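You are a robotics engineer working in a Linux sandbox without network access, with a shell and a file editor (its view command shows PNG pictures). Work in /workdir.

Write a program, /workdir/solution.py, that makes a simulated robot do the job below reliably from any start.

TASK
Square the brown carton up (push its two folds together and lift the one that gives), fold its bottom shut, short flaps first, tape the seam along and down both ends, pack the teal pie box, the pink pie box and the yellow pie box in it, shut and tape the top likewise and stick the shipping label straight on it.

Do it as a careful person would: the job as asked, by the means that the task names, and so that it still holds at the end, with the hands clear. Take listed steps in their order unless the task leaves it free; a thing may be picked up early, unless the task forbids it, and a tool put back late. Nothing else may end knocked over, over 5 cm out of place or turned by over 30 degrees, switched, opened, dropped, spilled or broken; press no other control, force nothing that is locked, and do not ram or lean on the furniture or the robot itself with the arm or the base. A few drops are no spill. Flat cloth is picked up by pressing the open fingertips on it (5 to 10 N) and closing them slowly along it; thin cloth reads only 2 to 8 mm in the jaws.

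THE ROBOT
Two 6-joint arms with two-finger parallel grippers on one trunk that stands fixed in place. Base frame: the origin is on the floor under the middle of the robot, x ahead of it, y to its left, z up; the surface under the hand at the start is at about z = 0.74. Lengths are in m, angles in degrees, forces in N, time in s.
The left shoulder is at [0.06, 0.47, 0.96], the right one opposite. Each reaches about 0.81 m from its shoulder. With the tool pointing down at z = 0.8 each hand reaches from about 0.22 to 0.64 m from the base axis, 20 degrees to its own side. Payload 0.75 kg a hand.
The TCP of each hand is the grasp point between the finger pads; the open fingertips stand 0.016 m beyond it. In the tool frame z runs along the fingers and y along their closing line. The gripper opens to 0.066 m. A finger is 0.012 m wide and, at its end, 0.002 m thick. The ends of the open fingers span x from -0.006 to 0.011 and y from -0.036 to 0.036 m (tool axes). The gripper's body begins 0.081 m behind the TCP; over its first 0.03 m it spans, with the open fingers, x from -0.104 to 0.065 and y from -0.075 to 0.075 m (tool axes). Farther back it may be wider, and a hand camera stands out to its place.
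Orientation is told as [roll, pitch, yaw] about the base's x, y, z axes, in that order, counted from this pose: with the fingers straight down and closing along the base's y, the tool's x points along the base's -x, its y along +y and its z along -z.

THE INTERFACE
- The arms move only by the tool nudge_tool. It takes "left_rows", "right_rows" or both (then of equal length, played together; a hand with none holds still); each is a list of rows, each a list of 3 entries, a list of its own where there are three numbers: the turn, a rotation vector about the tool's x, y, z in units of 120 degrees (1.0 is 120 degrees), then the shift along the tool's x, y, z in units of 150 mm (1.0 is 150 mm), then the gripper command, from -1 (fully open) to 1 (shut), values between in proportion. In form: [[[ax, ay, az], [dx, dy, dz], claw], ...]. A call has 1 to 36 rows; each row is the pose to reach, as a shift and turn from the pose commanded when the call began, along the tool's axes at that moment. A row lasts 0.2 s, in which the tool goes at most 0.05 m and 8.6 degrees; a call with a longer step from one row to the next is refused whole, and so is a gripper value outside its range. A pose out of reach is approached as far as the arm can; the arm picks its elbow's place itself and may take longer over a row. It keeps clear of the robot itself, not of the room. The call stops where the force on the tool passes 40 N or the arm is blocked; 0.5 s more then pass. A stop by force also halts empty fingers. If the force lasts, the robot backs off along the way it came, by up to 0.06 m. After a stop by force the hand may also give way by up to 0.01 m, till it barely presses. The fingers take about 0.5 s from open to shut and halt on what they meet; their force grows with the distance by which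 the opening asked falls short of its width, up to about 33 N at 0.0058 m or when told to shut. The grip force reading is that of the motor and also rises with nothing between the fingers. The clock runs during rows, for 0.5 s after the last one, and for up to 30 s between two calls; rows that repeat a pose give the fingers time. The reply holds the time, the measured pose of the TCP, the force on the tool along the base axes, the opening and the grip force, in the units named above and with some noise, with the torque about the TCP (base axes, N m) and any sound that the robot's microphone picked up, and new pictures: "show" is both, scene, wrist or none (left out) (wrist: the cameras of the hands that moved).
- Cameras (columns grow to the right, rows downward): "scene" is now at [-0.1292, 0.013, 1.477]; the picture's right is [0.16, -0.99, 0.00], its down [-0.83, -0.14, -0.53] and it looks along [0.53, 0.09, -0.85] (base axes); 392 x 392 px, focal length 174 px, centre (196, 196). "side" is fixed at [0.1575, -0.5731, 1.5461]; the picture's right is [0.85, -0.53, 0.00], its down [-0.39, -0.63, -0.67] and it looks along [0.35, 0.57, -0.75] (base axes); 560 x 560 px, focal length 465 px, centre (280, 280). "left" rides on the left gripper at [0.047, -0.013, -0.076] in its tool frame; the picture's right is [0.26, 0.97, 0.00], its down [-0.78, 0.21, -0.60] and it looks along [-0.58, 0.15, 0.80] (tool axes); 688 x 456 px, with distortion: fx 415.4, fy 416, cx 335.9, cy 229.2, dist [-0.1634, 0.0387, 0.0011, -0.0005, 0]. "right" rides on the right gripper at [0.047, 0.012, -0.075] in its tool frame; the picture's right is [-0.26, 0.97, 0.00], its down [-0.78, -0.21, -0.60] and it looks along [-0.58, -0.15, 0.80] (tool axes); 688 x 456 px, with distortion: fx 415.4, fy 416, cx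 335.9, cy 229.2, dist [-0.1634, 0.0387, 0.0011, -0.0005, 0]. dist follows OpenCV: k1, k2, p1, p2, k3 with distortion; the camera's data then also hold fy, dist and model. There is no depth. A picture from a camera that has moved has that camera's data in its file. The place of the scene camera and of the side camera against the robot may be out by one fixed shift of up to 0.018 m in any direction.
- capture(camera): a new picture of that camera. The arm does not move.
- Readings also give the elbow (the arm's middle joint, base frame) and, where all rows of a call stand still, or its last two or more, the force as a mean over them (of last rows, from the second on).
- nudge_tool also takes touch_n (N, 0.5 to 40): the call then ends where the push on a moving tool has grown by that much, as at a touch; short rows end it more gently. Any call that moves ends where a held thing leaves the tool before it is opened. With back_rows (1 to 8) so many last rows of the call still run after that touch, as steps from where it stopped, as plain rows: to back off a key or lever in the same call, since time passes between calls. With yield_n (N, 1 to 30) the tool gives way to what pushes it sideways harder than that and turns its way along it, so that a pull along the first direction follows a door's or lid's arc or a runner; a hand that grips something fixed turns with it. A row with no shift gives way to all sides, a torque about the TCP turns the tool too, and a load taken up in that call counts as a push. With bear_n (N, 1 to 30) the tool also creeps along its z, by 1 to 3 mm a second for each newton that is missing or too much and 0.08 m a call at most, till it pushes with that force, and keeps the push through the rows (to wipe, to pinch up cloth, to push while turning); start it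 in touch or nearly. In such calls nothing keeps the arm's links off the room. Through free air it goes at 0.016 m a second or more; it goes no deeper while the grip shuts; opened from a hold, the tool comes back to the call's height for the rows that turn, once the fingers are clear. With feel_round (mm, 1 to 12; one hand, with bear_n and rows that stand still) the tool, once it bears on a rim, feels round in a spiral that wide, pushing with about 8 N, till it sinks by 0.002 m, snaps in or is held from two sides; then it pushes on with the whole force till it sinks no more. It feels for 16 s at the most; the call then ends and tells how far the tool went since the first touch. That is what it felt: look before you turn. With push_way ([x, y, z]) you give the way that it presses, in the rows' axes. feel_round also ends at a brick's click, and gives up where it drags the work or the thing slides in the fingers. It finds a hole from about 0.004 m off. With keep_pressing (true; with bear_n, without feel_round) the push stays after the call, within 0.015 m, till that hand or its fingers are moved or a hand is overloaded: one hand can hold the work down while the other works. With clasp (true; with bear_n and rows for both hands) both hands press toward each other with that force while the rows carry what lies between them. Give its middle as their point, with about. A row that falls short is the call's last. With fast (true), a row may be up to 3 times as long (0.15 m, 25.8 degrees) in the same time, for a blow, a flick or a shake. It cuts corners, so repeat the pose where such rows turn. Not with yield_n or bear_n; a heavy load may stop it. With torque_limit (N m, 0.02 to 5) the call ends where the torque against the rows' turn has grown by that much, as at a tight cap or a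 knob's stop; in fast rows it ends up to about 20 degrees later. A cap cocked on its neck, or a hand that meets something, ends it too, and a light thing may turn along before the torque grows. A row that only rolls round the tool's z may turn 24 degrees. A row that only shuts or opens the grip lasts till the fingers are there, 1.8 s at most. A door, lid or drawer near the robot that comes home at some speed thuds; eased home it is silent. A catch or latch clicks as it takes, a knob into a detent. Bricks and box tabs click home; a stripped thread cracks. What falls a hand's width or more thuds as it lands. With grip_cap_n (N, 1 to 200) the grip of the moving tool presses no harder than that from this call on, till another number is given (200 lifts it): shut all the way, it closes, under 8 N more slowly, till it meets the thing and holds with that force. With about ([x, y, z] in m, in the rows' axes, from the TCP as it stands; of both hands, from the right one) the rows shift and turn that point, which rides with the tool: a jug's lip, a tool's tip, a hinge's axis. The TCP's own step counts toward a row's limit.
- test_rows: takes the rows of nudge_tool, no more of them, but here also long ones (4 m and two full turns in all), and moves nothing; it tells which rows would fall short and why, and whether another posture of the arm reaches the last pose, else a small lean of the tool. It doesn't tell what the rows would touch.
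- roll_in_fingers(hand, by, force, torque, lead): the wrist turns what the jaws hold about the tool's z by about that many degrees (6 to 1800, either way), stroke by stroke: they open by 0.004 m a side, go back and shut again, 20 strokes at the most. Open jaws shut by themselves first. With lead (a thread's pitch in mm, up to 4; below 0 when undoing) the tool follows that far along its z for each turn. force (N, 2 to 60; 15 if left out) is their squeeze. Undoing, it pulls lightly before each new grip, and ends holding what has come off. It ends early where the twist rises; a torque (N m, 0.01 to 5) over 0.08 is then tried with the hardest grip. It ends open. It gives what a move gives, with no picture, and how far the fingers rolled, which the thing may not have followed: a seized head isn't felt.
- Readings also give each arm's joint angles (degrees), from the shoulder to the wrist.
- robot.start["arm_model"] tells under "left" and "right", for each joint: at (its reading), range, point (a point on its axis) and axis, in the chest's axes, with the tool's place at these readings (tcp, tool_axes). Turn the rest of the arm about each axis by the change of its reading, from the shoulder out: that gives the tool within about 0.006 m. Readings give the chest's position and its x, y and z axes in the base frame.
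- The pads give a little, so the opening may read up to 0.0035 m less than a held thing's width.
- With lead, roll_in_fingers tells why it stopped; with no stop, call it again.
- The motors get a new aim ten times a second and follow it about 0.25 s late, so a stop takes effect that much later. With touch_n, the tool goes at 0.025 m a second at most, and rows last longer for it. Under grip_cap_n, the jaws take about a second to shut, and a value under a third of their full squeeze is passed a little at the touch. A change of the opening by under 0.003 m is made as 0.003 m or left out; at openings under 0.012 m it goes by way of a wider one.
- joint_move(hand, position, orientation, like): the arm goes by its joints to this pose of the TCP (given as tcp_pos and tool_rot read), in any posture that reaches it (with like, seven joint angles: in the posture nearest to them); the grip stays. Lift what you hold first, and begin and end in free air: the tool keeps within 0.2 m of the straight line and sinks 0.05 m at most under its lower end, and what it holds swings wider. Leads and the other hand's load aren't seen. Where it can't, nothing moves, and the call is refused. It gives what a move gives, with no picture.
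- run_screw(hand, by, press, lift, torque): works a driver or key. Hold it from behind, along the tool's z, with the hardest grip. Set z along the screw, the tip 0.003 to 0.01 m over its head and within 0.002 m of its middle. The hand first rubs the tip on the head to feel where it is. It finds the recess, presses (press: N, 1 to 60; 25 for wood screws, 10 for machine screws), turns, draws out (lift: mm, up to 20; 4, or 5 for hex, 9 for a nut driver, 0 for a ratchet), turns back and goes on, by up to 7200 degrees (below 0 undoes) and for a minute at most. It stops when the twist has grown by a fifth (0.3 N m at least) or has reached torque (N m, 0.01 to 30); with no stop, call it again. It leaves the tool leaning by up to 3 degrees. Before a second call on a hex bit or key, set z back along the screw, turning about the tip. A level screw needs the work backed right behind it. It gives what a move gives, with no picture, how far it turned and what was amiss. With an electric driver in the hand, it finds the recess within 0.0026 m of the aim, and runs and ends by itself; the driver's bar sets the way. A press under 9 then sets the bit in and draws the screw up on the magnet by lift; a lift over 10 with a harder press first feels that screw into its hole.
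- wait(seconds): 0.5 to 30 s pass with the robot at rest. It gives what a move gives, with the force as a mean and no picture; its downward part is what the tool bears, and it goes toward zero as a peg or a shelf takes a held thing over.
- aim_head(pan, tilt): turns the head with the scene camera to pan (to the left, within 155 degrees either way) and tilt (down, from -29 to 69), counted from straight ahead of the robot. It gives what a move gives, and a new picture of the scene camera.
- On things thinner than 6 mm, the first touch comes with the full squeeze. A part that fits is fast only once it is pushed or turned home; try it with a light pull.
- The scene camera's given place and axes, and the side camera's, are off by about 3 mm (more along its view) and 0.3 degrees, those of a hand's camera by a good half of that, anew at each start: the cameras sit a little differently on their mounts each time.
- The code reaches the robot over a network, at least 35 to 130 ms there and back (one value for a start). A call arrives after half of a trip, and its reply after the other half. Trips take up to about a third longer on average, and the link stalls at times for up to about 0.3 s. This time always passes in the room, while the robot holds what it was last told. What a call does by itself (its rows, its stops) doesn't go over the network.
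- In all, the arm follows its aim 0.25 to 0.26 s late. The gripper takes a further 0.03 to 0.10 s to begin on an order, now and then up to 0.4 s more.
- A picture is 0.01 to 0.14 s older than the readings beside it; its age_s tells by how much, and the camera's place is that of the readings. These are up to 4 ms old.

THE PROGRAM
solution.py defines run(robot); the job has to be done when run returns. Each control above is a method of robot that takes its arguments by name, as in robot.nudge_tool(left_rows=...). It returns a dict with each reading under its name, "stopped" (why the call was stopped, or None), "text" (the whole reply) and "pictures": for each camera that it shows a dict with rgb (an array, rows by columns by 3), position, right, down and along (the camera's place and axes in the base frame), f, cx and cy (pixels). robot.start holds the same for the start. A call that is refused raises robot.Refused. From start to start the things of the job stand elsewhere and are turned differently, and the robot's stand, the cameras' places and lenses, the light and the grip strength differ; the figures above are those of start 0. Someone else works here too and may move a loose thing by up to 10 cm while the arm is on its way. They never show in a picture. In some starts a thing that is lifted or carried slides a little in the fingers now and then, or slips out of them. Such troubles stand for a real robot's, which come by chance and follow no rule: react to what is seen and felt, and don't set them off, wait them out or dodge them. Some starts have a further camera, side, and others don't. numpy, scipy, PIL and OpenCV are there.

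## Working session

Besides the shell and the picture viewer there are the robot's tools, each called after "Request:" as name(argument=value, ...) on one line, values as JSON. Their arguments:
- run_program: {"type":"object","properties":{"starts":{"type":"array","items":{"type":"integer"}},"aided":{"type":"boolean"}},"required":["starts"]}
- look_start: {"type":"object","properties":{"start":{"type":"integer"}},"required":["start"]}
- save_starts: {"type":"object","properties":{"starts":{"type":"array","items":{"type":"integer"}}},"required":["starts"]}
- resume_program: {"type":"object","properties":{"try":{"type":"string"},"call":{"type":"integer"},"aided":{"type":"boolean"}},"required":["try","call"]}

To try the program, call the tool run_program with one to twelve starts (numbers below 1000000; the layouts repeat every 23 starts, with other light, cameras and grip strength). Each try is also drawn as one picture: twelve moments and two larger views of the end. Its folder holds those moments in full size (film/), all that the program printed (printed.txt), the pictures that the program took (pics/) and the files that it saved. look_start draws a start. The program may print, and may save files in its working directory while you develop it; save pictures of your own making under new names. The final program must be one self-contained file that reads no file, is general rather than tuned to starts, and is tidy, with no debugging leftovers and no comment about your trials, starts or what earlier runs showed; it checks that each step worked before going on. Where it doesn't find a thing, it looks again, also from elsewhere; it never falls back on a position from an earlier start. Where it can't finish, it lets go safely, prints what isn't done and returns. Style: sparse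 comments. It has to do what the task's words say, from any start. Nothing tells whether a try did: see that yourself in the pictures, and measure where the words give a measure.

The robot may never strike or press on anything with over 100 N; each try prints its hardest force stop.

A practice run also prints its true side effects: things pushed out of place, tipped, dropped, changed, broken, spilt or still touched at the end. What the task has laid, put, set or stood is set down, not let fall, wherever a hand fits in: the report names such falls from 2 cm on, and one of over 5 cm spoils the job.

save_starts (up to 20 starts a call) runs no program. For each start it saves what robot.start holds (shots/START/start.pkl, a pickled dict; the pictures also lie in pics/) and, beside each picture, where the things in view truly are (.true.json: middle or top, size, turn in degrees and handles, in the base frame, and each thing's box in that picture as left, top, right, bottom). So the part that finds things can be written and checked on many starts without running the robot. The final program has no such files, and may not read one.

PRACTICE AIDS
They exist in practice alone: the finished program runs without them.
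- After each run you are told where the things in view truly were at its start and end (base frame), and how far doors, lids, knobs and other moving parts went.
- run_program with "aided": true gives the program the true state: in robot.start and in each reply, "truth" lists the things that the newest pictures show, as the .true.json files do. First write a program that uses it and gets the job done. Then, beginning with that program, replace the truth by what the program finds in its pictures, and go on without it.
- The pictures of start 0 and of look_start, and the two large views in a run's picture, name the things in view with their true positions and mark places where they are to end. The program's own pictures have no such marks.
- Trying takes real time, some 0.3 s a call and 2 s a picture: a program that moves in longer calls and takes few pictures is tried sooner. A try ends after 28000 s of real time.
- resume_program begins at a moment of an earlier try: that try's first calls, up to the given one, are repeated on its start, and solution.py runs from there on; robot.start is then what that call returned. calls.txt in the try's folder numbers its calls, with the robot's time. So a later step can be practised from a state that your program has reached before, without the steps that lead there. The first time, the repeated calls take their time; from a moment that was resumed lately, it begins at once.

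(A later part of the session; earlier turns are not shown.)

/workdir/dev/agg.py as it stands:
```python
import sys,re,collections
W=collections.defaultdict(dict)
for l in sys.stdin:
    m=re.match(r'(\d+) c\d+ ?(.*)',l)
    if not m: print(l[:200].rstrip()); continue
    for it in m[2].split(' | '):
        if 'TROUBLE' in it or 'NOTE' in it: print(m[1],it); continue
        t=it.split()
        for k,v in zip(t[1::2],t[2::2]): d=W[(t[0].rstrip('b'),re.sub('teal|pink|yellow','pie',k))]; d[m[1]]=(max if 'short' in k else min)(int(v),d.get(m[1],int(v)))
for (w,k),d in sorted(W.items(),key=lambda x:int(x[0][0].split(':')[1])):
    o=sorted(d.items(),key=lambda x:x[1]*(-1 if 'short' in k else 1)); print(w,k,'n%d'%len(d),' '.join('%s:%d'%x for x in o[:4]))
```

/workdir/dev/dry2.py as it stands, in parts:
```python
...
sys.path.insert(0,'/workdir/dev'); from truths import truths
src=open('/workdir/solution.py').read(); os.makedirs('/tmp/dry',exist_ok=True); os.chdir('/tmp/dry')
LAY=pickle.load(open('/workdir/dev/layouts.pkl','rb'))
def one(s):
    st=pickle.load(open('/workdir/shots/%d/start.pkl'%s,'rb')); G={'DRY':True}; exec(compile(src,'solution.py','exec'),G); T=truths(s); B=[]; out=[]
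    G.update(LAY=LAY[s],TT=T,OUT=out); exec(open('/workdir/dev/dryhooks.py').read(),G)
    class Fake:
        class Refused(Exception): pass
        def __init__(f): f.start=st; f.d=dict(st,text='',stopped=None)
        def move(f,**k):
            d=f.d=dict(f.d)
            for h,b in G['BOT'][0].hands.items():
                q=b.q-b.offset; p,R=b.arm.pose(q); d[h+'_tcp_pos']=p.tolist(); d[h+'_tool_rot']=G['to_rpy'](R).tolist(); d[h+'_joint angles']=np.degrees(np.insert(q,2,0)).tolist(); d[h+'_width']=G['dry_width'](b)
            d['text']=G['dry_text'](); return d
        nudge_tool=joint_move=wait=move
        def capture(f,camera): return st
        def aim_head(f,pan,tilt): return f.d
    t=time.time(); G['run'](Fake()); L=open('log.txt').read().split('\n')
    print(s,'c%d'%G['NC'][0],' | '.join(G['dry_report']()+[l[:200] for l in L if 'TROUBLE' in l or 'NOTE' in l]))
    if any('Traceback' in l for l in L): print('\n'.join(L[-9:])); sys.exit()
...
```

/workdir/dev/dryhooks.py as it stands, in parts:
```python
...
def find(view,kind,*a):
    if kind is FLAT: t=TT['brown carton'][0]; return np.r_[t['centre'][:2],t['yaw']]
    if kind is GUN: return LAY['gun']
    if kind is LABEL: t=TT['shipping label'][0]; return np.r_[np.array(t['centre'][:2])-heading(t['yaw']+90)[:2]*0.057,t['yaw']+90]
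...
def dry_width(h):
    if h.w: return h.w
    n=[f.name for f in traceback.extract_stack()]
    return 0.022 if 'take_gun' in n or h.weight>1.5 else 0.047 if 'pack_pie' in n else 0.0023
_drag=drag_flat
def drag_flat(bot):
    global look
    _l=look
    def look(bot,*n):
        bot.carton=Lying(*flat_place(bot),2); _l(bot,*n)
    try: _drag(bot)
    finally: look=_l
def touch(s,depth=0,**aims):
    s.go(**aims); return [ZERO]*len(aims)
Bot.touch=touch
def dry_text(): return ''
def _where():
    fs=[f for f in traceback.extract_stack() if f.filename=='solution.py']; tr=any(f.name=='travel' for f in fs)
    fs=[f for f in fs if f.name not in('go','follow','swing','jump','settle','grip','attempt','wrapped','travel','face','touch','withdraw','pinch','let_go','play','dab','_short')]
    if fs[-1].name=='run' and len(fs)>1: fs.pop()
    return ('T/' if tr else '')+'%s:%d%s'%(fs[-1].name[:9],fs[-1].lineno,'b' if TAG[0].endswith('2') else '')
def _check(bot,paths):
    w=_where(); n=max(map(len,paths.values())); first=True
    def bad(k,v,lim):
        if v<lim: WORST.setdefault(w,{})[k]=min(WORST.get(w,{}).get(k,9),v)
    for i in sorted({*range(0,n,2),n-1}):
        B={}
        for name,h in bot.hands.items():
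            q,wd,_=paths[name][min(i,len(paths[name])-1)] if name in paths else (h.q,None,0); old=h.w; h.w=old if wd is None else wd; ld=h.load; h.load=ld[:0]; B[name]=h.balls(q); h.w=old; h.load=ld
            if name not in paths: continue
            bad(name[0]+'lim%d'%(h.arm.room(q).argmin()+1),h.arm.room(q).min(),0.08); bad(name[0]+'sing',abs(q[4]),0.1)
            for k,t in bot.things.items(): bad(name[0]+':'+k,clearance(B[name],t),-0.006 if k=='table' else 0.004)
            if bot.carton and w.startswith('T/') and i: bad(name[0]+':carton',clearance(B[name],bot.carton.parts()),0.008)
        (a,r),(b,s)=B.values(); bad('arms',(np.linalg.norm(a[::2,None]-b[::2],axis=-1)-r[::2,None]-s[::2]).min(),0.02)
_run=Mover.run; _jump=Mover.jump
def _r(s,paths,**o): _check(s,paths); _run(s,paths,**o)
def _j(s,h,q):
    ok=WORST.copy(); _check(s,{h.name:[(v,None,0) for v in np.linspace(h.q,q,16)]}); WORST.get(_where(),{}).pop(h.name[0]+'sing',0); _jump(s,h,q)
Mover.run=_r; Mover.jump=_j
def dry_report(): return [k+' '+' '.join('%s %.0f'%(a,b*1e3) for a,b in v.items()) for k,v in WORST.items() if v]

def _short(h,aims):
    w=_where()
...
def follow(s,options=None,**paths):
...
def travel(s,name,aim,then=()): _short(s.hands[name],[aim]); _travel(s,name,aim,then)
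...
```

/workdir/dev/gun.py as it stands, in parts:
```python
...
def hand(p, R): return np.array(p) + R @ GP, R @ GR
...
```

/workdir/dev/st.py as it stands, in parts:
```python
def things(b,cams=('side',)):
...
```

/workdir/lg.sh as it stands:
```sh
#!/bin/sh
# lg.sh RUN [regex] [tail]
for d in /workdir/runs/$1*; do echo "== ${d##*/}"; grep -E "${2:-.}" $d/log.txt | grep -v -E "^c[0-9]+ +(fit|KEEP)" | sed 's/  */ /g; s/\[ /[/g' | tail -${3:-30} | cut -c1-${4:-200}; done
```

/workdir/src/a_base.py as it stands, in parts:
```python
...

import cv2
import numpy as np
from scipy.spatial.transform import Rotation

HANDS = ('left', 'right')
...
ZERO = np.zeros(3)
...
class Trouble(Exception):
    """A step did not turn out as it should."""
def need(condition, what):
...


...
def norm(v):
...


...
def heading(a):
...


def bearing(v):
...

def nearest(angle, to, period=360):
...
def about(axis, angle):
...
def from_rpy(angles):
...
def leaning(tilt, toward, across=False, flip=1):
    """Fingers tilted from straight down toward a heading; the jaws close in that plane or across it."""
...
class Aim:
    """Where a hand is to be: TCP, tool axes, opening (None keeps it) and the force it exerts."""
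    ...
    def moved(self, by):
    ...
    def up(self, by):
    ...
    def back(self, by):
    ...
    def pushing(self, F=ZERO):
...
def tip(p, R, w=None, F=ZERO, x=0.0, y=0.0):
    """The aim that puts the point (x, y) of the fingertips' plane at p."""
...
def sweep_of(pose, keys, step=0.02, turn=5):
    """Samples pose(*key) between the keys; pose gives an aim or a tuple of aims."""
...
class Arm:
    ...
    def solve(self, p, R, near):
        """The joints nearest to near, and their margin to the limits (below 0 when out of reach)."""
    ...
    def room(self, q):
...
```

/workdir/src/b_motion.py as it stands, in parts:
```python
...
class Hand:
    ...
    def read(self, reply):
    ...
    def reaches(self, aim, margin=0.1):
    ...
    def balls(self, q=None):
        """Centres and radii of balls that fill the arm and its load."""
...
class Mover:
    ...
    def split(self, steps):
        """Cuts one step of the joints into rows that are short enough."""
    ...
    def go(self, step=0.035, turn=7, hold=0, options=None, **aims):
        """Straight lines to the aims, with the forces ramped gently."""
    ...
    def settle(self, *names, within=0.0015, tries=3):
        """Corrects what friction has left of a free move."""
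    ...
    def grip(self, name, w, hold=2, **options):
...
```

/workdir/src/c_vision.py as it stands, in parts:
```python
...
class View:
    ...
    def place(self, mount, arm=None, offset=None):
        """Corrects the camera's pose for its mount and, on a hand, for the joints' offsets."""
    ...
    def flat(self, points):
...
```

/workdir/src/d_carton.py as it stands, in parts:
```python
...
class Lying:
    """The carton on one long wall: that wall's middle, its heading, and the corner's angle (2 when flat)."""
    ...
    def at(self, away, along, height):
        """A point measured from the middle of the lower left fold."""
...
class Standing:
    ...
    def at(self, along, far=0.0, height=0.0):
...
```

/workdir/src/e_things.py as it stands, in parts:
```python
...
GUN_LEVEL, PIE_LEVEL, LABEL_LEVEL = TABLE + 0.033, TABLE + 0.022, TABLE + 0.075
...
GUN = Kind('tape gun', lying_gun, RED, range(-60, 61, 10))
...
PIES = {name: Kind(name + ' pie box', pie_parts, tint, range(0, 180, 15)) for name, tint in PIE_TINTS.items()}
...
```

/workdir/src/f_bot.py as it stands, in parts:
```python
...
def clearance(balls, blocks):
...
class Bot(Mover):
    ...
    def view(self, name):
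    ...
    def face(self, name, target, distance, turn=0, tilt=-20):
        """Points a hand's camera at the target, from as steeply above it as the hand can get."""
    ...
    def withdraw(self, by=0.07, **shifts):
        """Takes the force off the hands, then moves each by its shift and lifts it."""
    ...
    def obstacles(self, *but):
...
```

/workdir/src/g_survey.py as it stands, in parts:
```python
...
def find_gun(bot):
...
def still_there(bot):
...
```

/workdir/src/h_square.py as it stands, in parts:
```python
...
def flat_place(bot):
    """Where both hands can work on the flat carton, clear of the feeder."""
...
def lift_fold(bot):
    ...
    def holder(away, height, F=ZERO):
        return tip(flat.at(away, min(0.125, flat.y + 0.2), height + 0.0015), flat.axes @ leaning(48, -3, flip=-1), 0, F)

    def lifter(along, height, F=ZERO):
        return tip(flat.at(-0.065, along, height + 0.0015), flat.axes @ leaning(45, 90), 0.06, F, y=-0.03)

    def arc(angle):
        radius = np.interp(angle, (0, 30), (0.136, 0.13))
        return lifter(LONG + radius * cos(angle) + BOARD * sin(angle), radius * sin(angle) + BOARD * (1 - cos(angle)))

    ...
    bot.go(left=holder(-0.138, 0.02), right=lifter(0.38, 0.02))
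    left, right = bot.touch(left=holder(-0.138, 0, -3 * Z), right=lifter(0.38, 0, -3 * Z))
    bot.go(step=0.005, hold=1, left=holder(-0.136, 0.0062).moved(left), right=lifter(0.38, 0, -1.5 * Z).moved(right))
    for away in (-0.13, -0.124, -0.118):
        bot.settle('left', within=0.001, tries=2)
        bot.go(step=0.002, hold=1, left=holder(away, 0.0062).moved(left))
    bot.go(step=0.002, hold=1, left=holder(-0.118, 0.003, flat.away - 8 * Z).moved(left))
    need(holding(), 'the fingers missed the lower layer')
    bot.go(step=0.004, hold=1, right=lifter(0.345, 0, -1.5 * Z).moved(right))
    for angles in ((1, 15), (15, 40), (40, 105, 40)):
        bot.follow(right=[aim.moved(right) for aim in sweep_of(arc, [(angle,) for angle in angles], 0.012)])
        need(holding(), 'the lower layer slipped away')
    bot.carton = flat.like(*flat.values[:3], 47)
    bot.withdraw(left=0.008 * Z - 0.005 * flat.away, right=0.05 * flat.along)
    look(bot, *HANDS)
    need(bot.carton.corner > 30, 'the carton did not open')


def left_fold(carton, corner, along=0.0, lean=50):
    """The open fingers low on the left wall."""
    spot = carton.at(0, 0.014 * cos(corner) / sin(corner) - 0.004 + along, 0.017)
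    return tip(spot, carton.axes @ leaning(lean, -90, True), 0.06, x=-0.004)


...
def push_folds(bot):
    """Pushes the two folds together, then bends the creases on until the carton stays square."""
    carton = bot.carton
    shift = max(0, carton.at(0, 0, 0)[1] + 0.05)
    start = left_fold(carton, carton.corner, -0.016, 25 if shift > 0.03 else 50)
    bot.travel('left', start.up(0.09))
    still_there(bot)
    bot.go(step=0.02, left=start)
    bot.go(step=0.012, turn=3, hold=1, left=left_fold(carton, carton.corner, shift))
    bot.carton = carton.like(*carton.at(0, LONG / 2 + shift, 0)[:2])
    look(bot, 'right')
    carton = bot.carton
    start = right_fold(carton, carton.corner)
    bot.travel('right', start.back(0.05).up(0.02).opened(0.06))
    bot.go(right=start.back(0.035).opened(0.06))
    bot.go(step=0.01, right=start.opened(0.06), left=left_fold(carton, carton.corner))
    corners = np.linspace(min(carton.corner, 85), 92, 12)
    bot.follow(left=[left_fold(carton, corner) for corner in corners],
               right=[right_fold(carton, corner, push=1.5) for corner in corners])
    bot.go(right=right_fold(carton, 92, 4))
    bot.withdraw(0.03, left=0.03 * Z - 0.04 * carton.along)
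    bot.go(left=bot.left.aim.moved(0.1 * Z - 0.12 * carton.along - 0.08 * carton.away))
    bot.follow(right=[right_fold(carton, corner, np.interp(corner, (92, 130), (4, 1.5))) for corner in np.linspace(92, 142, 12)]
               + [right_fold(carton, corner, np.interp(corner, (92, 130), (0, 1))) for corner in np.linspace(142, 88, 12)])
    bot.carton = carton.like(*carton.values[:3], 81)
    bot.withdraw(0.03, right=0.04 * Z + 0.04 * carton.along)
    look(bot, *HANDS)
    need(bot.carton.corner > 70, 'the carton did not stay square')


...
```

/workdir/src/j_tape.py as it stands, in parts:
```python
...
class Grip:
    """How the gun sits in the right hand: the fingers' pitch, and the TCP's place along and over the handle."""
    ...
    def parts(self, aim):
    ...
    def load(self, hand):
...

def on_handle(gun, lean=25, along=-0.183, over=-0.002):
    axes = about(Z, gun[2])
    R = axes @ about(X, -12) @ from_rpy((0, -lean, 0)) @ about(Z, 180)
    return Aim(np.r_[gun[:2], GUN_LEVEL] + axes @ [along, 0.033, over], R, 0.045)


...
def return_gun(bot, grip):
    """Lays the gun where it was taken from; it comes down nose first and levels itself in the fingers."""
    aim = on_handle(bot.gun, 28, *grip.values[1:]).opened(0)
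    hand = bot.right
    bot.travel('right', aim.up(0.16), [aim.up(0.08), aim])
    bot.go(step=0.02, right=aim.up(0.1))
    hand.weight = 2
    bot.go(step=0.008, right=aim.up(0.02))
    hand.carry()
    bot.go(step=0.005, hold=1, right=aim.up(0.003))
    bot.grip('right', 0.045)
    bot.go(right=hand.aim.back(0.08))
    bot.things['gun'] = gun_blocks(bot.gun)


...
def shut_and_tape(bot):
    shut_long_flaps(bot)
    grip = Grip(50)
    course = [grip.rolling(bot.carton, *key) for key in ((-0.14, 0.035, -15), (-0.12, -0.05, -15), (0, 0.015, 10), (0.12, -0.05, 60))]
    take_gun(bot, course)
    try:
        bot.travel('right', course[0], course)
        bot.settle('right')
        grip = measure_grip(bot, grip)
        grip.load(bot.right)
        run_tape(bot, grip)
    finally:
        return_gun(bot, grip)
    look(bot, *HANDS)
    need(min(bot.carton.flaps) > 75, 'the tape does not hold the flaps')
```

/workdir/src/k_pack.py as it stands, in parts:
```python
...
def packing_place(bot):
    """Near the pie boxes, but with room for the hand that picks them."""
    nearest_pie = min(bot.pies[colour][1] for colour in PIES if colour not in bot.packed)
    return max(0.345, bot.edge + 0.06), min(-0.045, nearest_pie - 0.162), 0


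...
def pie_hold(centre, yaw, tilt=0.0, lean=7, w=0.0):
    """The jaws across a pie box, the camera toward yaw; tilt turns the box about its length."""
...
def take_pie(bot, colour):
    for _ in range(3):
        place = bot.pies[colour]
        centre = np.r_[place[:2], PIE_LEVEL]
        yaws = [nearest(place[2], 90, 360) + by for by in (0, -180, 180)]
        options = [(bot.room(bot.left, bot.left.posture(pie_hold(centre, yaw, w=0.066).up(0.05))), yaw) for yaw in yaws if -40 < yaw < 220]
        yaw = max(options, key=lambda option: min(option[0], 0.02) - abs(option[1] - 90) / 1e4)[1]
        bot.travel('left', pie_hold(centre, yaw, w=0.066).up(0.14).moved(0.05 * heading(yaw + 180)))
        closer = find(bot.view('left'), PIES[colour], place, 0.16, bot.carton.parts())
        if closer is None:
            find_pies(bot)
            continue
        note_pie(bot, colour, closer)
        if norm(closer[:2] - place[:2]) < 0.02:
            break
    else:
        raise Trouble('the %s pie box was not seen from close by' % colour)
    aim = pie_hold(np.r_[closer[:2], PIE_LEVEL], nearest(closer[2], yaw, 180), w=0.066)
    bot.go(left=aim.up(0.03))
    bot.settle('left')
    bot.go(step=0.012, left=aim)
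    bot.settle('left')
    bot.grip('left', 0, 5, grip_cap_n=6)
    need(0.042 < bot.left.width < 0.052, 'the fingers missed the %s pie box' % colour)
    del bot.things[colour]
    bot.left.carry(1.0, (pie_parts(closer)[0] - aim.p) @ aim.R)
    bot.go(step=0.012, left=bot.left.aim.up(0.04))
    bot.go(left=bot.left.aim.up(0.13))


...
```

```bash
cd /workdir && cat > /tmp/ed.py <<'E'
import sys
def sub(f,a,b,n=1):
    p='/workdir/'+(f if '/' in f else 'src/'+f); s=open(p).read()
    if s.count(a)!=n: print('!!',f,s.count(a),a[:70]); return
    open(p,'w').write(s.replace(a,b))
def defn(f,name,new):
    """replace a top-level or method def/class by name"""
    import re
    p='/workdir/'+(f if '/' in f else 'src/'+f); L=open(p).read().split('\n')
    I=[i for i,l in enumerate(L) if re.match(r'\s{0,4}(def|class) %s\b'%name,l)]
    if len(I)>1: I=[i for i in I if not L[i].startswith(' ')] or I
    if len(I)!=1: print('!!',f,name,len(I)); return
    i=I[0]; ind=len(L[i])-len(L[i].lstrip()); j=i+1
    while j<len(L) and (not L[j].strip() or len(L[j])-len(L[j].lstrip())>ind): j+=1
    while not L[j-1].strip(): j-=1
    if not new:
        while j<len(L)-1 and not L[j].strip(): j+=1
    open(p,'w').write('\n'.join(L[:i]+(new.strip('\n').split('\n') if new else [])+L[j:]))
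E
cp /tmp/ed.py dev/ed.py; cat > /tmp/e1.py <<'E'
exec(open('/workdir/dev/ed.py').read())
defn('b_motion.py','posture','''
    def leeway(self, q, aims):
        """How far the wrist stays from its limits and from its straight posture on the way through the aims."""
        least = self.arm.room(q)[3:].min()
        for aim in aims:
            q = self.arm.solve(aim.p, aim.R, q)[0]
            least = min(least, self.arm.room(q)[3:].min(), 2 * abs(q[4]))
        return least

    def posture(self, aim, then=()):
        """The joints for an aim that are near the present ones and leave room for the aims that follow."""
        options = []
        for wrist in [(a, b, c) for a in (-1.5, 0, 1.5) for b in (-1, 1) for c in (-2, 0, 2)]:
            q = self.arm.solve(aim.p, aim.R, np.r_[ZERO, wrist])[0]
            if not any(np.allclose(q, other) for other in options):
                options.append(q)
        return min(options, key=lambda q: abs(q - self.q).sum() + 30 * max(0, 0.4 - self.leeway(q, then))
                   + 2 * max(0, abs(q[3]) - 1.6))

    def ease(self, aims):
        return self.leeway(self.posture(aims[0], aims), aims)
''')
defn('h_square.py','drag_flat','''
def drag_flat(bot):
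    """Slides the flat carton into place under the fingertips."""
    goal = flat_place(bot)

    def finger(hand, along, lean, *place):
        spot = Lying(*place, 2).at(0, along, 0.009)
        return tip(spot, leaning(lean, bearing(spot - hand.arm.shoulder), True), 0, -2.5 * Z)

    for _ in range(4):
        start = np.array(bot.carton.values[:3])
        if abs((start - goal) / [0.008, 0.012, 4]).max() < 1:
            return
        leans = [lean for lean in range(10, 50, 4)
                 if all(bot.left.reaches(finger(bot.left, 0.03, lean, *place).up(0.02), 0.2) for place in (start, goal))]
        if leans:
            spots, end = {'left': (bot.left, 0.03, leans[0]), 'right': (bot.right, 0.27, 15)}, goal
        else:
            spots, end = {'right': (bot.right, 0.18, 25)}, np.r_[goal[:2], start[2]]

        def fingers(*place):
            return tuple(finger(*spot, *place) for spot in spots.values())

        aims = dict(zip(spots, fingers(*start)))
        for name, aim in aims.items():
            bot.travel(name, aim.pushing().up(0.05).back(0.02))
        still_there(bot)
        bot.go(**{name: aim.pushing().up(0.015) for name, aim in aims.items()})
        offsets = bot.touch(**aims)
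        paths = zip(*sweep_of(fingers, [start, end], 0.008))
        bot.follow(**{name: [aim.moved(offset) for aim in path] for name, offset, path in zip(spots, offsets, paths)})
        bot.settle(*spots, within=0.003)
        bot.carton = Lying(*end, 2)
        bot.withdraw(0.05, **{name: 0.015 * Z for name in spots})
        look(bot, *HANDS)
    raise Trouble('the flat carton could not be slid into place')
''')
sub('h_square.py',"min(0.125, flat.y + 0.2), height + 0.0015), flat.axes @ leaning(48, -3, flip=-1)","min(0.112, flat.y + 0.19), height + 0.0015), flat.axes @ leaning(48, -5, flip=-1)")
sub('h_square.py','''    def lifter(along, height, F=ZERO):
        return tip(flat.at(-0.065, along, height + 0.0015), flat.axes @ leaning(45, 90), 0.06, F, y=-0.03)
''','''    def beside(away, along, height, F=ZERO):
        return tip(flat.at(away, along, height + 0.0015), flat.axes @ leaning(45, 90), 0.06, F, y=-0.03)

    def off_gun(away):
        return min(0.012, clearance(bot.right.balls(bot.right.posture(beside(away, 0.38, 0))), bot.things['gun']))

    lifter = partial(beside, max((-0.065, -0.045, -0.025, -0.085), key=off_gun))
''')
sub('h_square.py',"(0.136, 0.13))","(0.139, 0.13))")
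sub('h_square.py',"lifter(0.345, 0,","lifter(0.348, 0,")
sub('h_square.py',"along=0.0, lean=50)","along=0.0, lean=45)")
sub('h_square.py',"25 if shift > 0.03 else 50)","25 if shift > 0.03 else 45)")
sub('a_base.py',"replace\n\nimport cv2","replace\nfrom functools import partial\n\nimport cv2")
defn('j_tape.py','on_handle','''
def on_handle(gun, roll, lean=25, along=-0.183, over=-0.002):
    axes = about(Z, gun[2])
    R = axes @ about(X, roll) @ from_rpy((0, -lean, 0)) @ about(Z, 180)
    return Aim(np.r_[gun[:2], GUN_LEVEL] + axes @ [along, 0.033, over], R, 0.045)


def handle_roll(bot):
    """The tilt across the handle that keeps the wrist off its limits and its straight posture."""
    def ease(roll):
        aim = on_handle(bot.gun, roll)
        return min(0.4, bot.right.ease([aim.back(by) for by in (0.08, 0.04, 0)] + [aim.up(by) for by in (0.04, 0.08, 0.12)]))

    return max((-12, 12, -6, 6, 0), key=ease)
''')
defn('j_tape.py','take_gun','''
def take_gun(bot):
    for _ in range(3):
        find_gun(bot)
        bot.face('right', on_handle(bot.gun, 0).p + 0.04 * heading(bot.gun[2]), 0.3, 0, -8)
        closer = find(bot.view('right'), GUN, bot.gun, 0.2, bot.carton.parts())
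        if closer is not None and norm(closer[:2] - bot.gun[:2]) < 0.03:
            bot.gun = closer
            break
    else:
        raise Trouble('the tape gun was not seen from close by')
    aim = on_handle(bot.gun, handle_roll(bot))
    bot.travel('right', aim.back(0.08), [aim.back(0.04), aim, aim.up(0.04), aim.up(0.08), aim.up(0.12)])
    bot.go(step=0.015, hold=1, right=aim)
    bot.settle('right')
    bot.grip('right', 0, 4, grip_cap_n=200)
    need(0.017 < bot.right.width < 0.027, 'the fingers missed the handle of the tape gun')
    del bot.things['gun']
    Grip(50).load(bot.right)
    bot.go(step=0.015, hold=2, right=bot.right.aim.up(0.12))
''')
sub('j_tape.py',"on_handle(bot.gun, 28, *grip.values[1:])","on_handle(bot.gun, handle_roll(bot), 28, *grip.values[1:])")
sub('j_tape.py',"bot.travel('right', aim.up(0.16), [aim.up(0.08), aim])\n    bot.go(step=0.02, right=aim.up(0.1))","bot.travel('right', aim.up(0.13), [aim.up(0.08), aim.up(0.04), aim, aim.back(0.04), aim.back(0.08)])\n    bot.go(step=0.02, right=aim.up(0.1))")
sub('j_tape.py',"take_gun(bot, course)","take_gun(bot)")
sub('k_pack.py',"bot.edge + 0.06), min(-0.045","bot.edge + 0.045), min(-0.04")
sub('k_pack.py','''        yaws = [nearest(place[2], 90, 360) + by for by in (0, -180, 180)]
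        options = [(bot.room(bot.left, bot.left.posture(pie_hold(centre, yaw, w=0.066).up(0.05))), yaw) for yaw in yaws if -40 < yaw < 220]
        yaw = max(options, key=lambda option: min(option[0], 0.02) - abs(option[1] - 90) / 1e4)[1]
        bot.travel('left', pie_hold(centre, yaw, w=0.066).up(0.14).moved(0.05 * heading(yaw + 180)))
''','''
        def merit(yaw):
            aim = pie_hold(centre, yaw, w=0.066)
            free = clearance(bot.left.balls(bot.left.posture(aim)), bot.obstacles('table', *PIES))
            return min(free, 0.012) + 0.1 * min(bot.left.ease([aim]), 0.2) - abs(nearest(yaw, 90) - 90) / 1e5

        yaw = max((place[2], place[2] + 180), key=merit)
        aim = pie_hold(centre, yaw, w=0.066)
        bot.travel('left', aim.up(0.14).moved(0.05 * heading(yaw + 180)), [aim])
''')
sub('dev/dryhooks.py','''_drag=drag_flat
def drag_flat(bot):
    global look
    _l=look
    def look(bot,*n):
        bot.carton=Lying(*flat_place(bot),2); _l(bot,*n)
    try: _drag(bot)
    finally: look=_l
''','')
E
python3 /tmp/e1.py; cat > dry.sh <<'E'
#!/bin/sh
cd /workdir; (python3 dev/dry2.py $(seq 0 2 22) > /tmp/d0.txt 2>&1 & python3 dev/dry2.py $(seq 1 2 22) > /tmp/d1.txt 2>&1; wait); cat /tmp/d0.txt /tmp/d1.txt | python3 dev/agg.py
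E
chmod +x dry.sh; sed -i "s#os.makedirs('/tmp/dry',exist_ok=True); os.chdir('/tmp/dry')#D='/tmp/dry'+(sys.argv[1:] or ['0'])[0]; os.makedirs(D,exist_ok=True); os.chdir(D)#" dev/dry2.py; ./b.sh dev/r.py; export OMP_NUM_THREADS=1; time ./dry.sh
```

```text
T/look:1178 arms n23 2:14 8:14 10:14 16:14
lift_fold:1271 r:gun n1 17:2
lift_fold:1272 r:gun n1 17:2
push_fold:1310 l:pie n1 19:3
push_fold:1318 r:gun n5 8:3 14:3 20:3 22:3
push_fold:1320 r:gun n5 8:3 14:3 20:3 22:3
turn_over:1386 arms n23 13:17 0:18 2:18 4:18
shut_long:1578 rshort n23 0:12 2:12 4:12 6:12
shut_long:1587 lshort n23 2:3 4:3 8:3 10:3
take_gun:1656 r:gun n23 0:-11 2:-11 4:-11 6:-11
bend_flap:1821 arms n23 0:1 2:1 4:1 6:1
take_pie:1846 lshort n1 12:6
take_pie:1859 l:feeder n2 15:-1 12:1
take_pie:1861 l:pie n23 0:-15 2:-15 4:-15 6:-15
pack_pie:1885 lshort n1 19:3
pack_pie:1887 llim2 n1 19:71
pack_pie:1889 llim2 n1 19:48
pack_pie:1892 llim2 n1 19:48
pack_pie:1894 lshort n1 19:3
pack_pie:1894 llim2 n1 19:79
T/stick_lab:1937 l:carton n1 4:-1
stick_lab:1938 llim2 n1 4:2
stick_lab:1941 llim2 n1 4:-68
stick_lab:1943 l:feeder n23 0:-2 2:-2 4:-2 6:-2
stick_lab:1943 llim2 n1 4:-68
stick_lab:1944 llim2 n1 4:-51
stick_lab:1953 rshort n23 0:2 2:2 4:2 6:2
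real	2m32.533s
user	4m45.373s
sys	0m3.459s
```

Request:
run_program(starts=[22,0,2,9], aided=true)

```text
start 22: the program ran to its end; ended at 184 s after 123 calls; force stops 1, the hardest at 40 N; side effects: order carton left is still touched; order gun is still touched; picture: runs/068_start22/film.png
truly, at the start (base frame, m): brown carton middle [0.465, -0.065, 0.742], turned -90.0 degrees; pie box middle [0.43, 0.125, 0.762], turned 0.0 degrees; brown carton inside top [0.42, -0.065, 0.818], turned -90.0 degrees; pie box middle [0.43, 0.205, 0.762], turned 0.0 degrees; pie box middle [0.43, 0.285, 0.762], turned 0.0 degrees; shipping label middle [0.62, 0.16, 0.815], turned -90.0 degrees; order tray middle [0.43, 0.205, 0.745], turned -90.0 degrees; brown carton left bottom flap middle [0.38, -0.035, 0.748], turned to 0.0 degrees (shut 90.0, open 0.0); brown carton front bottom flap middle [0.376, -0.065, 0.742], turned to 0.0 degrees (shut 90.0, open 0.0); brown carton back bottom flap middle [0.376, -0.215, 0.751], turned to 0.0 degrees (shut 90.0, open 0.0); brown carton left wall middle [0.465, -0.035, 0.748], turned to 2.0 degrees (shut 90.0, open 0.0); brown carton right bottom flap middle [0.38, -0.245, 0.744], turned to -0.0 degrees (shut 90.0, open 0.0); brown carton back wall middle [0.465, -0.215, 0.751], turned to 178.0 degrees (shut 90.0, open 0.0); brown carton right wall middle [0.465, -0.245, 0.744], turned to 2.0 degrees (shut 90.0, open 0.0); label feeder middle [0.646, 0.16, 0.777], turned -90.0 degrees; brown carton left top flap middle [0.55, -0.035, 0.748], turned to 0.0 degrees (shut 90.0, open 0.0)
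truly, at the end (base frame, m): brown carton middle [0.475, -0.154, 0.742], turned -90.0 degrees; pie box middle [0.43, 0.125, 0.762], turned 0.0 degrees; brown carton inside top [0.431, -0.154, 0.818], turned -90.0 degrees; pie box middle [0.43, 0.205, 0.762], turned 0.0 degrees; pie box middle [0.43, 0.285, 0.762], turned 0.0 degrees; shipping label middle [0.62, 0.16, 0.815], turned -90.0 degrees; brown carton left wall middle [0.475, -0.116, 0.776], turned to 24.3 degrees (shut 90.0, open 0.0); brown carton right wall middle [0.477, -0.328, 0.773], turned to 24.3 degrees (shut 90.0, open 0.0); brown carton left bottom flap middle [0.39, -0.117, 0.776], turned to -0.0 degrees (shut 90.0, open 0.0); brown carton left top flap middle [0.56, -0.116, 0.776], turned to 0.0 degrees (shut 90.0, open 0.0); brown carton back wall middle [0.476, -0.29, 0.807], turned to 155.7 degrees (shut 90.0, open 0.0); red tape gun middle [0.499, -0.47, 0.773], turned 0.0 degrees; brown carton right bottom flap middle [0.392, -0.328, 0.774], turned to 1.2 degrees (shut 90.0, open 0.0); brown carton right top flap middle [0.562, -0.327, 0.773], turned to -0.0 degrees (shut 90.0, open 0.0); tool tray middle [0.5, -0.47, 0.745], turned -90.0 degrees; brown carton front bottom flap middle [0.387, -0.154, 0.742], turned to 0.0 degrees (shut 90.0, open 0.0)
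truly, parts that move: brown carton left bottom flap turns from 90 (shut) to 0 (open) degrees: 0 at the start, 0 to 0 on the way, -0 at the end; brown carton front bottom flap turns from 90 (shut) to 0 (open) degrees: 0 at the start, 0 to 0 on the way, 0 at the end; brown carton back bottom flap turns from 90 (shut) to 0 (open) degrees: 0 at the start, -0.3 to 0 on the way, -0.3 at the end; brown carton left wall turns from 90 (shut) to 0 (open) degrees: 2 at the start, 2 to 39.6 on the way, 24.3 at the end; brown carton right bottom flap turns from 90 (shut) to 0 (open) degrees: -0 at the start, -0 to 2.5 on the way, 1.2 at the end; brown carton back wall turns from 90 (shut) to 0 (open) degrees: 178 at the start, 140.4 to 178 on the way, 155.7 at the end; brown carton right wall turns from 90 (shut) to 0 (open) degrees: 2 at the start, 2 to 39.6 on the way, 24.3 at the end; brown carton left top flap turns from 90 (shut) to 0 (open) degrees: 0 at the start, 0 to 0 on the way, 0 at the end

start 0: the program ran to its end; ended at 214 s after 141 calls; force stops 0; side effects: none; picture: runs/068_start0/film.png
truly, at the start (base frame, m): brown carton middle [0.454, -0.076, 0.742], turned -101.0 degrees; pie box middle [0.452, 0.135, 0.762], turned 7.0 degrees; brown carton inside top [0.41, -0.068, 0.818], turned -101.0 degrees; pie box middle [0.441, 0.214, 0.762], turned 7.0 degrees; pie box middle [0.431, 0.294, 0.762], turned 7.0 degrees; shipping label middle [0.629, 0.208, 0.815], turned -119.0 degrees; brown carton left bottom flap middle [0.376, -0.031, 0.748], turned to 0.0 degrees (shut 90.0, open 0.0); brown carton front bottom flap middle [0.367, -0.06, 0.742], turned to 0.0 degrees (shut 90.0, open 0.0); order tray middle [0.441, 0.214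, 0.745], turned -83.0 degrees; brown carton back bottom flap middle [0.339, -0.208, 0.751], turned to 0.0 degrees (shut 90.0, open 0.0); brown carton left wall middle [0.46, -0.047, 0.748], turned to 2.0 degrees (shut 90.0, open 0.0); label feeder middle [0.652, 0.196, 0.777], turned -119.0 degrees; brown carton right bottom flap middle [0.338, -0.238, 0.744], turned to -0.0 degrees (shut 90.0, open 0.0); brown carton back wall middle [0.427, -0.224, 0.751], turned to 178.0 degrees (shut 90.0, open 0.0); brown carton left top flap middle [0.543, -0.062, 0.748], turned to 0.0 degrees (shut 90.0, open 0.0); brown carton right wall middle [0.421, -0.254, 0.744], turned to 2.0 degrees (shut 90.0, open 0.0)
truly, at the end (base frame, m): brown carton middle [0.476, -0.134, 0.742], turned -91.0 degrees; pie box middle [0.452, 0.135, 0.762], turned 7.0 degrees; brown carton inside top [0.432, -0.134, 0.818], turned -91.0 degrees; pie box middle [0.441, 0.214, 0.762], turned 7.0 degrees; pie box middle [0.431, 0.294, 0.762], turned 7.0 degrees; shipping label middle [0.629, 0.208, 0.815], turned -119.0 degrees; brown carton back bottom flap middle [0.385, -0.279, 0.779], turned to 0.0 degrees (shut 90.0, open 0.0); brown carton left bottom flap middle [0.392, -0.1, 0.762], turned to 0.0 degrees (shut 90.0, open 0.0); brown carton back wall middle [0.473, -0.28, 0.779], turned to 167.0 degrees (shut 90.0, open 0.0); brown carton left wall middle [0.477, -0.102, 0.762], turned to 13.0 degrees (shut 90.0, open 0.0); brown carton right bottom flap middle [0.388, -0.311, 0.759], turned to 0.5 degrees (shut 90.0, open 0.0); brown carton right wall middle [0.473, -0.313, 0.759], turned to 13.0 degrees (shut 90.0, open 0.0); order tray middle [0.441, 0.214, 0.745], turned -83.0 degrees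; brown carton front bottom flap middle [0.387, -0.133, 0.742], turned to 0.0 degrees (shut 90.0, open 0.0); brown carton back top flap middle [0.562, -0.282, 0.779], turned to 0.0 degrees (shut 90.0, open 0.0); brown carton left top flap middle [0.562, -0.104, 0.762], turned to 0.0 degrees (shut 90.0, open 0.0)
truly, parts that move: brown carton left bottom flap turns from 90 (shut) to 0 (open) degrees: 0 at the start, 0 to 0 on the way, 0 at the end; brown carton front bottom flap turns from 90 (shut) to 0 (open) degrees: 0 at the start, 0 to 0 on the way, 0 at the end; brown carton back bottom flap turns from 90 (shut) to 0 (open) degrees: 0 at the start, 0 to 0 on the way, 0 at the end; brown carton left wall turns from 90 (shut) to 0 (open) degrees: 2 at the start, 2 to 39.5 on the way, 13 at the end; brown carton right bottom flap turns from 90 (shut) to 0 (open) degrees: -0 at the start, -0 to 0.5 on the way, 0.5 at the end; brown carton back wall turns from 90 (shut) to 0 (open) degrees: 178 at the start, 140.5 to 178 on the way, 167 at the end; brown carton left top flap turns from 90 (shut) to 0 (open) degrees: 0 at the start, 0 to 0 on the way, 0 at the end; brown carton right wall turns from 90 (shut) to 0 (open) degrees: 2 at the start, 2 to 39.5 on the way, 13 at the end

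start 2: the program ran to its end; ended at 229 s after 145 calls; force stops 0; side effects: none; picture: runs/068_start2/film.png
truly, at the start (base frame, m): brown carton middle [0.515, -0.115, 0.742], turned -90.0 degrees; pie box middle [0.532, 0.221, 0.762], turned 88.0 degrees; brown carton inside top [0.47, -0.115, 0.818], turned -90.0 degrees; pie box middle [0.452, 0.223, 0.762], turned 88.0 degrees; pie box middle [0.372, 0.225, 0.762], turned 88.0 degrees; shipping label middle [0.67, 0.11, 0.815], turned -90.0 degrees; brown carton left bottom flap middle [0.43, -0.085, 0.748], turned to 0.0 degrees (shut 90.0, open 0.0); brown carton front bottom flap middle [0.426, -0.115, 0.742], turned to 0.0 degrees (shut 90.0, open 0.0); brown carton left wall middle [0.515, -0.085, 0.748], turned to 2.0 degrees (shut 90.0, open 0.0); brown carton back bottom flap middle [0.426, -0.265, 0.751], turned to 0.0 degrees (shut 90.0, open 0.0); brown carton left top flap middle [0.6, -0.085, 0.748], turned to 0.0 degrees (shut 90.0, open 0.0); brown carton back wall middle [0.515, -0.265, 0.751], turned to 178.0 degrees (shut 90.0, open 0.0); brown carton front top flap middle [0.604, -0.115, 0.742], turned to 0.0 degrees (shut 90.0, open 0.0); order tray middle [0.452, 0.223, 0.745], turned -2.0 degrees; brown carton back top flap middle [0.604, -0.265, 0.751], turned to 0.0 degrees (shut 90.0, open 0.0); label feeder middle [0.696, 0.11, 0.777], turned -90.0 degrees
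truly, at the end (base frame, m): brown carton middle [0.486, -0.127, 0.742], turned -90.0 degrees; pie box middle [0.532, 0.221, 0.762], turned 88.0 degrees; brown carton inside top [0.441, -0.127, 0.818], turned -90.0 degrees; pie box middle [0.452, 0.223, 0.762], turned 88.0 degrees; pie box middle [0.372, 0.225, 0.762], turned 88.0 degrees; shipping label middle [0.67, 0.11, 0.815], turned -90.0 degrees; brown carton back bottom flap middle [0.398, -0.274, 0.776], turned to 0.0 degrees (shut 90.0, open 0.0); brown carton left bottom flap middle [0.401, -0.096, 0.761], turned to -0.1 degrees (shut 90.0, open 0.0); brown carton back wall middle [0.487, -0.274, 0.776], turned to 168.5 degrees (shut 90.0, open 0.0); brown carton left wall middle [0.486, -0.095, 0.761], turned to 11.5 degrees (shut 90.0, open 0.0); brown carton right bottom flap middle [0.402, -0.306, 0.757], turned to 0.5 degrees (shut 90.0, open 0.0); brown carton front bottom flap middle [0.397, -0.128, 0.742], turned to 0.0 degrees (shut 90.0, open 0.0); brown carton left top flap middle [0.571, -0.094, 0.761], turned to 0.0 degrees (shut 90.0, open 0.0); brown carton back top flap middle [0.576, -0.273, 0.776], turned to 0.0 degrees (shut 90.0, open 0.0); order tray middle [0.452, 0.223, 0.745], turned -2.0 degrees; brown carton front top flap middle [0.575, -0.126, 0.742], turned to 0.0 degrees (shut 90.0, open 0.0)
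truly, parts that move: brown carton left bottom flap turns from 90 (shut) to 0 (open) degrees: 0 at the start, -0.1 to 0 on the way, -0.1 at the end; brown carton front bottom flap turns from 90 (shut) to 0 (open) degrees: 0 at the start, 0 to 0 on the way, 0 at the end; brown carton left wall turns from 90 (shut) to 0 (open) degrees: 2 at the start, 2 to 40.4 on the way, 11.5 at the end; brown carton back bottom flap turns from 90 (shut) to 0 (open) degrees: 0 at the start, 0 to 0 on the way, 0 at the end; brown carton left top flap turns from 90 (shut) to 0 (open) degrees: 0 at the start, 0 to 0 on the way, 0 at the end; brown carton back wall turns from 90 (shut) to 0 (open) degrees: 178 at the start, 139.6 to 178 on the way, 168.5 at the end; brown carton front top flap turns from 90 (shut) to 0 (open) degrees: 0 at the start, 0 to 0 on the way, 0 at the end; brown carton back top flap turns from 90 (shut) to 0 (open) degrees: 0 at the start, 0 to 0 on the way, 0 at the end

start 9: the program ran to its end; ended at 200 s after 128 calls; force stops 1, the hardest at 53 N; side effects: order gun is still touched; picture: runs/068_start9/film.png
truly, at the start (base frame, m): brown carton middle [0.429, -0.1, 0.742], turned -103.0 degrees; pie box middle [0.448, 0.114, 0.762], turned -2.0 degrees; brown carton inside top [0.386, -0.09, 0.818], turned -103.0 degrees; pie box middle [0.451, 0.194, 0.762], turned -2.0 degrees; pie box middle [0.453, 0.274, 0.762], turned -2.0 degrees; shipping label middle [0.67, 0.162, 0.815], turned -119.0 degrees; brown carton front bottom flap middle [0.343, -0.08, 0.742], turned to 0.0 degrees (shut 90.0, open 0.0); brown carton left bottom flap middle [0.353, -0.052, 0.748], turned to 0.0 degrees (shut 90.0, open 0.0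); order tray middle [0.451, 0.194, 0.745], turned -92.0 degrees; brown carton back bottom flap middle [0.309, -0.226, 0.751], turned to 0.0 degrees (shut 90.0, open 0.0); brown carton left wall middle [0.436, -0.071, 0.748], turned to 2.0 degrees (shut 90.0, open 0.0); brown carton back wall middle [0.395, -0.246, 0.751], turned to 178.0 degrees (shut 90.0, open 0.0); brown carton left top flap middle [0.519, -0.09, 0.748], turned to 0.0 degrees (shut 90.0, open 0.0); brown carton front top flap middle [0.516, -0.12, 0.742], turned to 0.0 degrees (shut 90.0, open 0.0); brown carton back top flap middle [0.482, -0.266, 0.751], turned to 0.0 degrees (shut 90.0, open 0.0); label feeder middle [0.692, 0.149, 0.777], turned -119.0 degrees
truly, at the end (base frame, m): brown carton middle [0.481, -0.144, 0.742], turned -90.0 degrees; pie box middle [0.448, 0.114, 0.762], turned -2.0 degrees; brown carton inside top [0.436, -0.144, 0.818], turned -90.0 degrees; pie box middle [0.451, 0.194, 0.762], turned -2.0 degrees; pie box middle [0.453, 0.274, 0.762], turned -2.0 degrees; shipping label middle [0.67, 0.162, 0.815], turned -119.0 degrees; brown carton left wall middle [0.481, -0.108, 0.772], turned to 21.0 degrees (shut 90.0, open 0.0); brown carton right wall middle [0.482, -0.32, 0.769], turned to 21.0 degrees (shut 90.0, open 0.0); brown carton left top flap middle [0.566, -0.108, 0.772], turned to 0.0 degrees (shut 90.0, open 0.0); brown carton left bottom flap middle [0.396, -0.109, 0.772], turned to 0.0 degrees (shut 90.0, open 0.0); brown carton back wall middle [0.482, -0.284, 0.799], turned to 159.0 degrees (shut 90.0, open 0.0); brown carton right top flap middle [0.567, -0.319, 0.769], turned to -0.0 degrees (shut 90.0, open 0.0); brown carton front top flap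 middle [0.57, -0.144, 0.742], turned to 0.0 degrees (shut 90.0, open 0.0); brown carton front bottom flap middle [0.392, -0.144, 0.742], turned to 0.0 degrees (shut 90.0, open 0.0); brown carton right bottom flap middle [0.397, -0.32, 0.769], turned to 0.0 degrees (shut 90.0, open 0.0); brown carton back top flap middle [0.571, -0.284, 0.799], turned to 0.0 degrees (shut 90.0, open 0.0)
truly, parts that move: brown carton front bottom flap turns from 90 (shut) to 0 (open) degrees: 0 at the start, 0 to 0.3 on the way, 0 at the end; brown carton left bottom flap turns from 90 (shut) to 0 (open) degrees: 0 at the start, 0 to 0 on the way, 0 at the end; brown carton back bottom flap turns from 90 (shut) to 0 (open) degrees: 0 at the start, 0 to 0 on the way, 0 at the end; brown carton left wall turns from 90 (shut) to 0 (open) degrees: 2 at the start, 2 to 40.6 on the way, 21 at the end; brown carton back wall turns from 90 (shut) to 0 (open) degrees: 178 at the start, 139.4 to 178 on the way, 159 at the end; brown carton left top flap turns from 90 (shut) to 0 (open) degrees: 0 at the start, 0 to 0 on the way, 0 at the end; brown carton front top flap turns from 90 (shut) to 0 (open) degrees: 0 at the start, 0 to 0 on the way, 0 at the end; brown carton back top flap turns from 90 (shut) to 0 (open) degrees: 0 at the start, 0 to 0 on the way, 0 at the end
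```

```bash
cd /workdir && ./lg.sh 068 'look|touch|TROUBLE|STOP|truth' 14 170; tail -32 runs/068_start22/moves.txt | cut -c1-190 | sed 's/\[[0-9, ]*, \([0-9]*\)\]/L\1/'
```

```text
== 068_start0
c64 touch {'l': -1.5, 'r': -2.6}
c76 look square 0.96 | exp 470 -75 -90 2 | got 467 -73 -90 2 | true 470 -73 -91 2 1.00
c85 touch {'l': 5.1, 'r': 1.8}
c109 look square 0.87 | exp 467 -73 -90 47 | got 473 -72 -92 38 | true 476 -72 -92 37 1.00
c117 look square 0.76 | exp 470 -155 -92 38 | got 472 -148 -91 30 | true 475 -150 -92 30 1.00
c138 look square -0.27,-0.36,0.46,0.85,-0.35,-0.37 | exp 472 -148 -91 81 | got 475 -133 -91 13 | true 476 -133 -91 13 1.00
c138 TROUBLE square the carton did not stay square [1338, 1330, 25]
c141 truth [0.4763 -0.1328 -91.0714 13. 1. ]
== 068_start2
c64 touch {'l': -0.0, 'r': -5.2}
c78 look square 0.92 | exp 474 -75 -90 2 | got 479 -77 -91 2 | true 480 -79 -91 2 1.00
c87 touch {'l': 4.5, 'r': 1.0}
c113 look square 0.88 | exp 479 -77 -91 47 | got 483 -75 -92 38 | true 483 -79 -92 38 1.00
c121 look square 0.83 | exp 481 -155 -92 38 | got 485 -147 -91 27 | true 485 -151 -91 28 1.00
c142 look square 0.01,-0.57,0.60,0.93,-0.43,-0.56 | exp 485 -147 -91 81 | got 486 -123 -90 11 | true 486 -126 -90 12 1.00
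c142 TROUBLE square the carton did not stay square [1338, 1330, 25]
c145 truth [0.4861 -0.1255 -89.6778 11.5 1. ]
== 068_start22
c64 touch {'l': -0.4, 'r': -4.4}
c76 look square 0.94 | exp 470 -75 -90 2 | got 470 -78 -90 2 | true 471 -78 -91 2 1.00
c85 touch {'l': 2.3, 'r': 1.7}
c111 look square 0.88 | exp 470 -78 -90 47 | got 473 -76 -90 37 | true 474 -78 -91 37 1.00
c119 look square 0.77 | exp 472 -155 -90 37 | got 476 -151 -90 29 | true 476 -152 -90 29 1.00
c120 STOP stopped in row 20 (right hand): the force on the tool passed its limit at 40 N (the readings are from after the stop); the commanded pose is now the measured on
c120 TROUBLE square a move was stopped: stopped in row 20 (right hand): the force on the tool passed its limit at 40 N (the readings are from after the stop); the command
c123 truth [0.4755 -0.1518 -89.6361 24.3 0.9999]
== 068_start9
c64 touch {'l': -0.1, 'r': -2.3}
c78 look square 0.94 | exp 470 -75 -90 2 | got 469 -75 -90 2 | true 473 -73 -90 2 1.00
c87 touch {'l': 4.8, 'r': 2.5}
c113 look square 0.91 | exp 469 -75 -90 47 | got 474 -73 -92 38 | true 478 -71 -92 38 1.00
c121 look square 0.88 | exp 471 -155 -92 38 | got 478 -145 -91 25 | true 482 -143 -91 25 1.00
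c125 STOP stopped in row 1 (right hand): the force on the tool passed its limit at 53 N (the readings are from after the stop); the commanded pose is now the measured one
c125 TROUBLE square a move was stopped: stopped in row 1 (right hand): the force on the tool passed its limit at 53 N (the readings are from after the stop); the commande
c128 truth [0.481 -0.1423 -90.051 21. 0.9999]
81 L435 r [0.3868, -0.3451, 0.8559] F[1.0, -0.3, 3.8] w0.0658
82 [465] r [0.3867, -0.3449, 0.8557] F[0.7, -0.4, 3.5] w0.0600
84 [1270] l [0.3138, -0.076, 0.774] F[-2.3, 11.6, 3.7] w0.0000 r [0.3852, -0.3457, 0.7979] F[-4.8, 0.5, 3.0] w0.0600
85 [987] l [0.3139, -0.0759, 0.7524] F[-4.5, 18.3, 14.3] w0.0000 r [0.3854, -0.3495, 0.7748] F[-12.5, -3.4, 24.9] w0.0580
86 [1272] l [0.3169, -0.0747, 0.7547] F[0.5, -4.6, -5.3] w0.0000 r [0.3849, -0.3489, 0.7758] F[-4.6, -2.1, 2.7] w0.0592
87 L462 l [0.3175, -0.0766, 0.7607] F[0.0, -3.3, -5.3] w0.0000
88 L462 l [0.3186, -0.0792, 0.7617] F[-3.2, 11.5, 3.9] w0.0000
89 [1275] l [0.3253, -0.0789, 0.7615] F[-1.5, 5.4, 1.7] w0.0000
90 L462 l [0.3248, -0.0777, 0.7596] F[-1.8, 10.2, 3.4] w0.0000
91 L462 l [0.3243, -0.0766, 0.7589] F[-1.2, 8.9, 3.2] w0.0000
92 [1275] l [0.3302, -0.0762, 0.7576] F[-2.7, 12.4, 4.4] w0.0000
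93 L462 l [0.331, -0.0782, 0.7593] F[1.0, -0.8, -2.4] w0.0000
94 L462 l [0.3308, -0.077, 0.7582] F[2.3, -14.7, -5.8] w0.0000
95 [1275] l [0.3346, -0.0774, 0.7574] F[-2.1, 12.7, 3.5] w0.0000
96 [1276] l [0.3365, -0.0769, 0.7552] F[-5.3, 5.1, 18.3] w0.0000
97 [1278] r [0.3864, -0.3187, 0.7757] F[-4.7, -2.9, 1.8] w0.0600
98 L1280 r [0.3884, -0.3134, 0.8086] F[5.5, -2.3, -7.9] w0.0603
99 L1280 r [0.3881, -0.2825, 0.8573] F[-0.2, 0.0, -8.4] w0.0603
100 L1280 r [0.3862, -0.2785, 0.8593] F[1.6, 0.8, 2.4] w0.0600
101 [992] l [0.3374, -0.0774, 0.7557] F[-2.0, 3.6, 3.5] w0.0000 r [0.3861, -0.2784, 0.8592] F[1.7, 1.3, 2.5] w0.0600
102 [993] l [0.3318, -0.0751, 0.7613] F[3.6, -14.3, -7.0] w0.0000 r [0.3866, -0.3299, 0.8595] F[6.5, -0.2, -5.7] w0.0600
103 [994] l [0.3308, -0.0757, 0.8309] F[3.8, -13.8, -4.5] w0.0000 r [0.3865, -0.3292, 0.9265] F[0.8, -0.4, -5.5] w0.0600
104 L435 l [0.3104, -0.0326, 0.9496] F[3.8, -11.8, -1.4] w0.0000
106 [465] l [0.3922, 0.0409, 1.0763] F[-4.3, 5.2, -5.7] w0.0658
107 L435 r [0.3845, -0.2694, 1.0867] F[0.1, 0.3, -3.7] w0.0600
108 [465] r [0.3848, -0.2702, 1.0872] F[2.7, 0.7, -3.2] w0.0658
112 L435 l [0.4749, 0.0369, 0.8635] F[1.9, -0.7, 2.4] w0.0658
113 [465] l [0.4746, 0.0369, 0.8628] F[-0.7, 0.5, 2.7] w0.0600
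115 [1310] l [0.4735, 0.0378, 0.7708] F[-1.6, 1.3, 2.1] w0.0600
116 [1311] l [0.4761, -0.0508, 0.7711] F[-8.9, 9.5, 4.8] w0.0600
117 L435 r [0.3684, -0.3416, 1.077] F[7.1, 2.9, 4.0] w0.0658
120 L435 r [0.4769, -0.3948, 0.8521] F[-1.5, -1.4, 4.2] w0.0658
```

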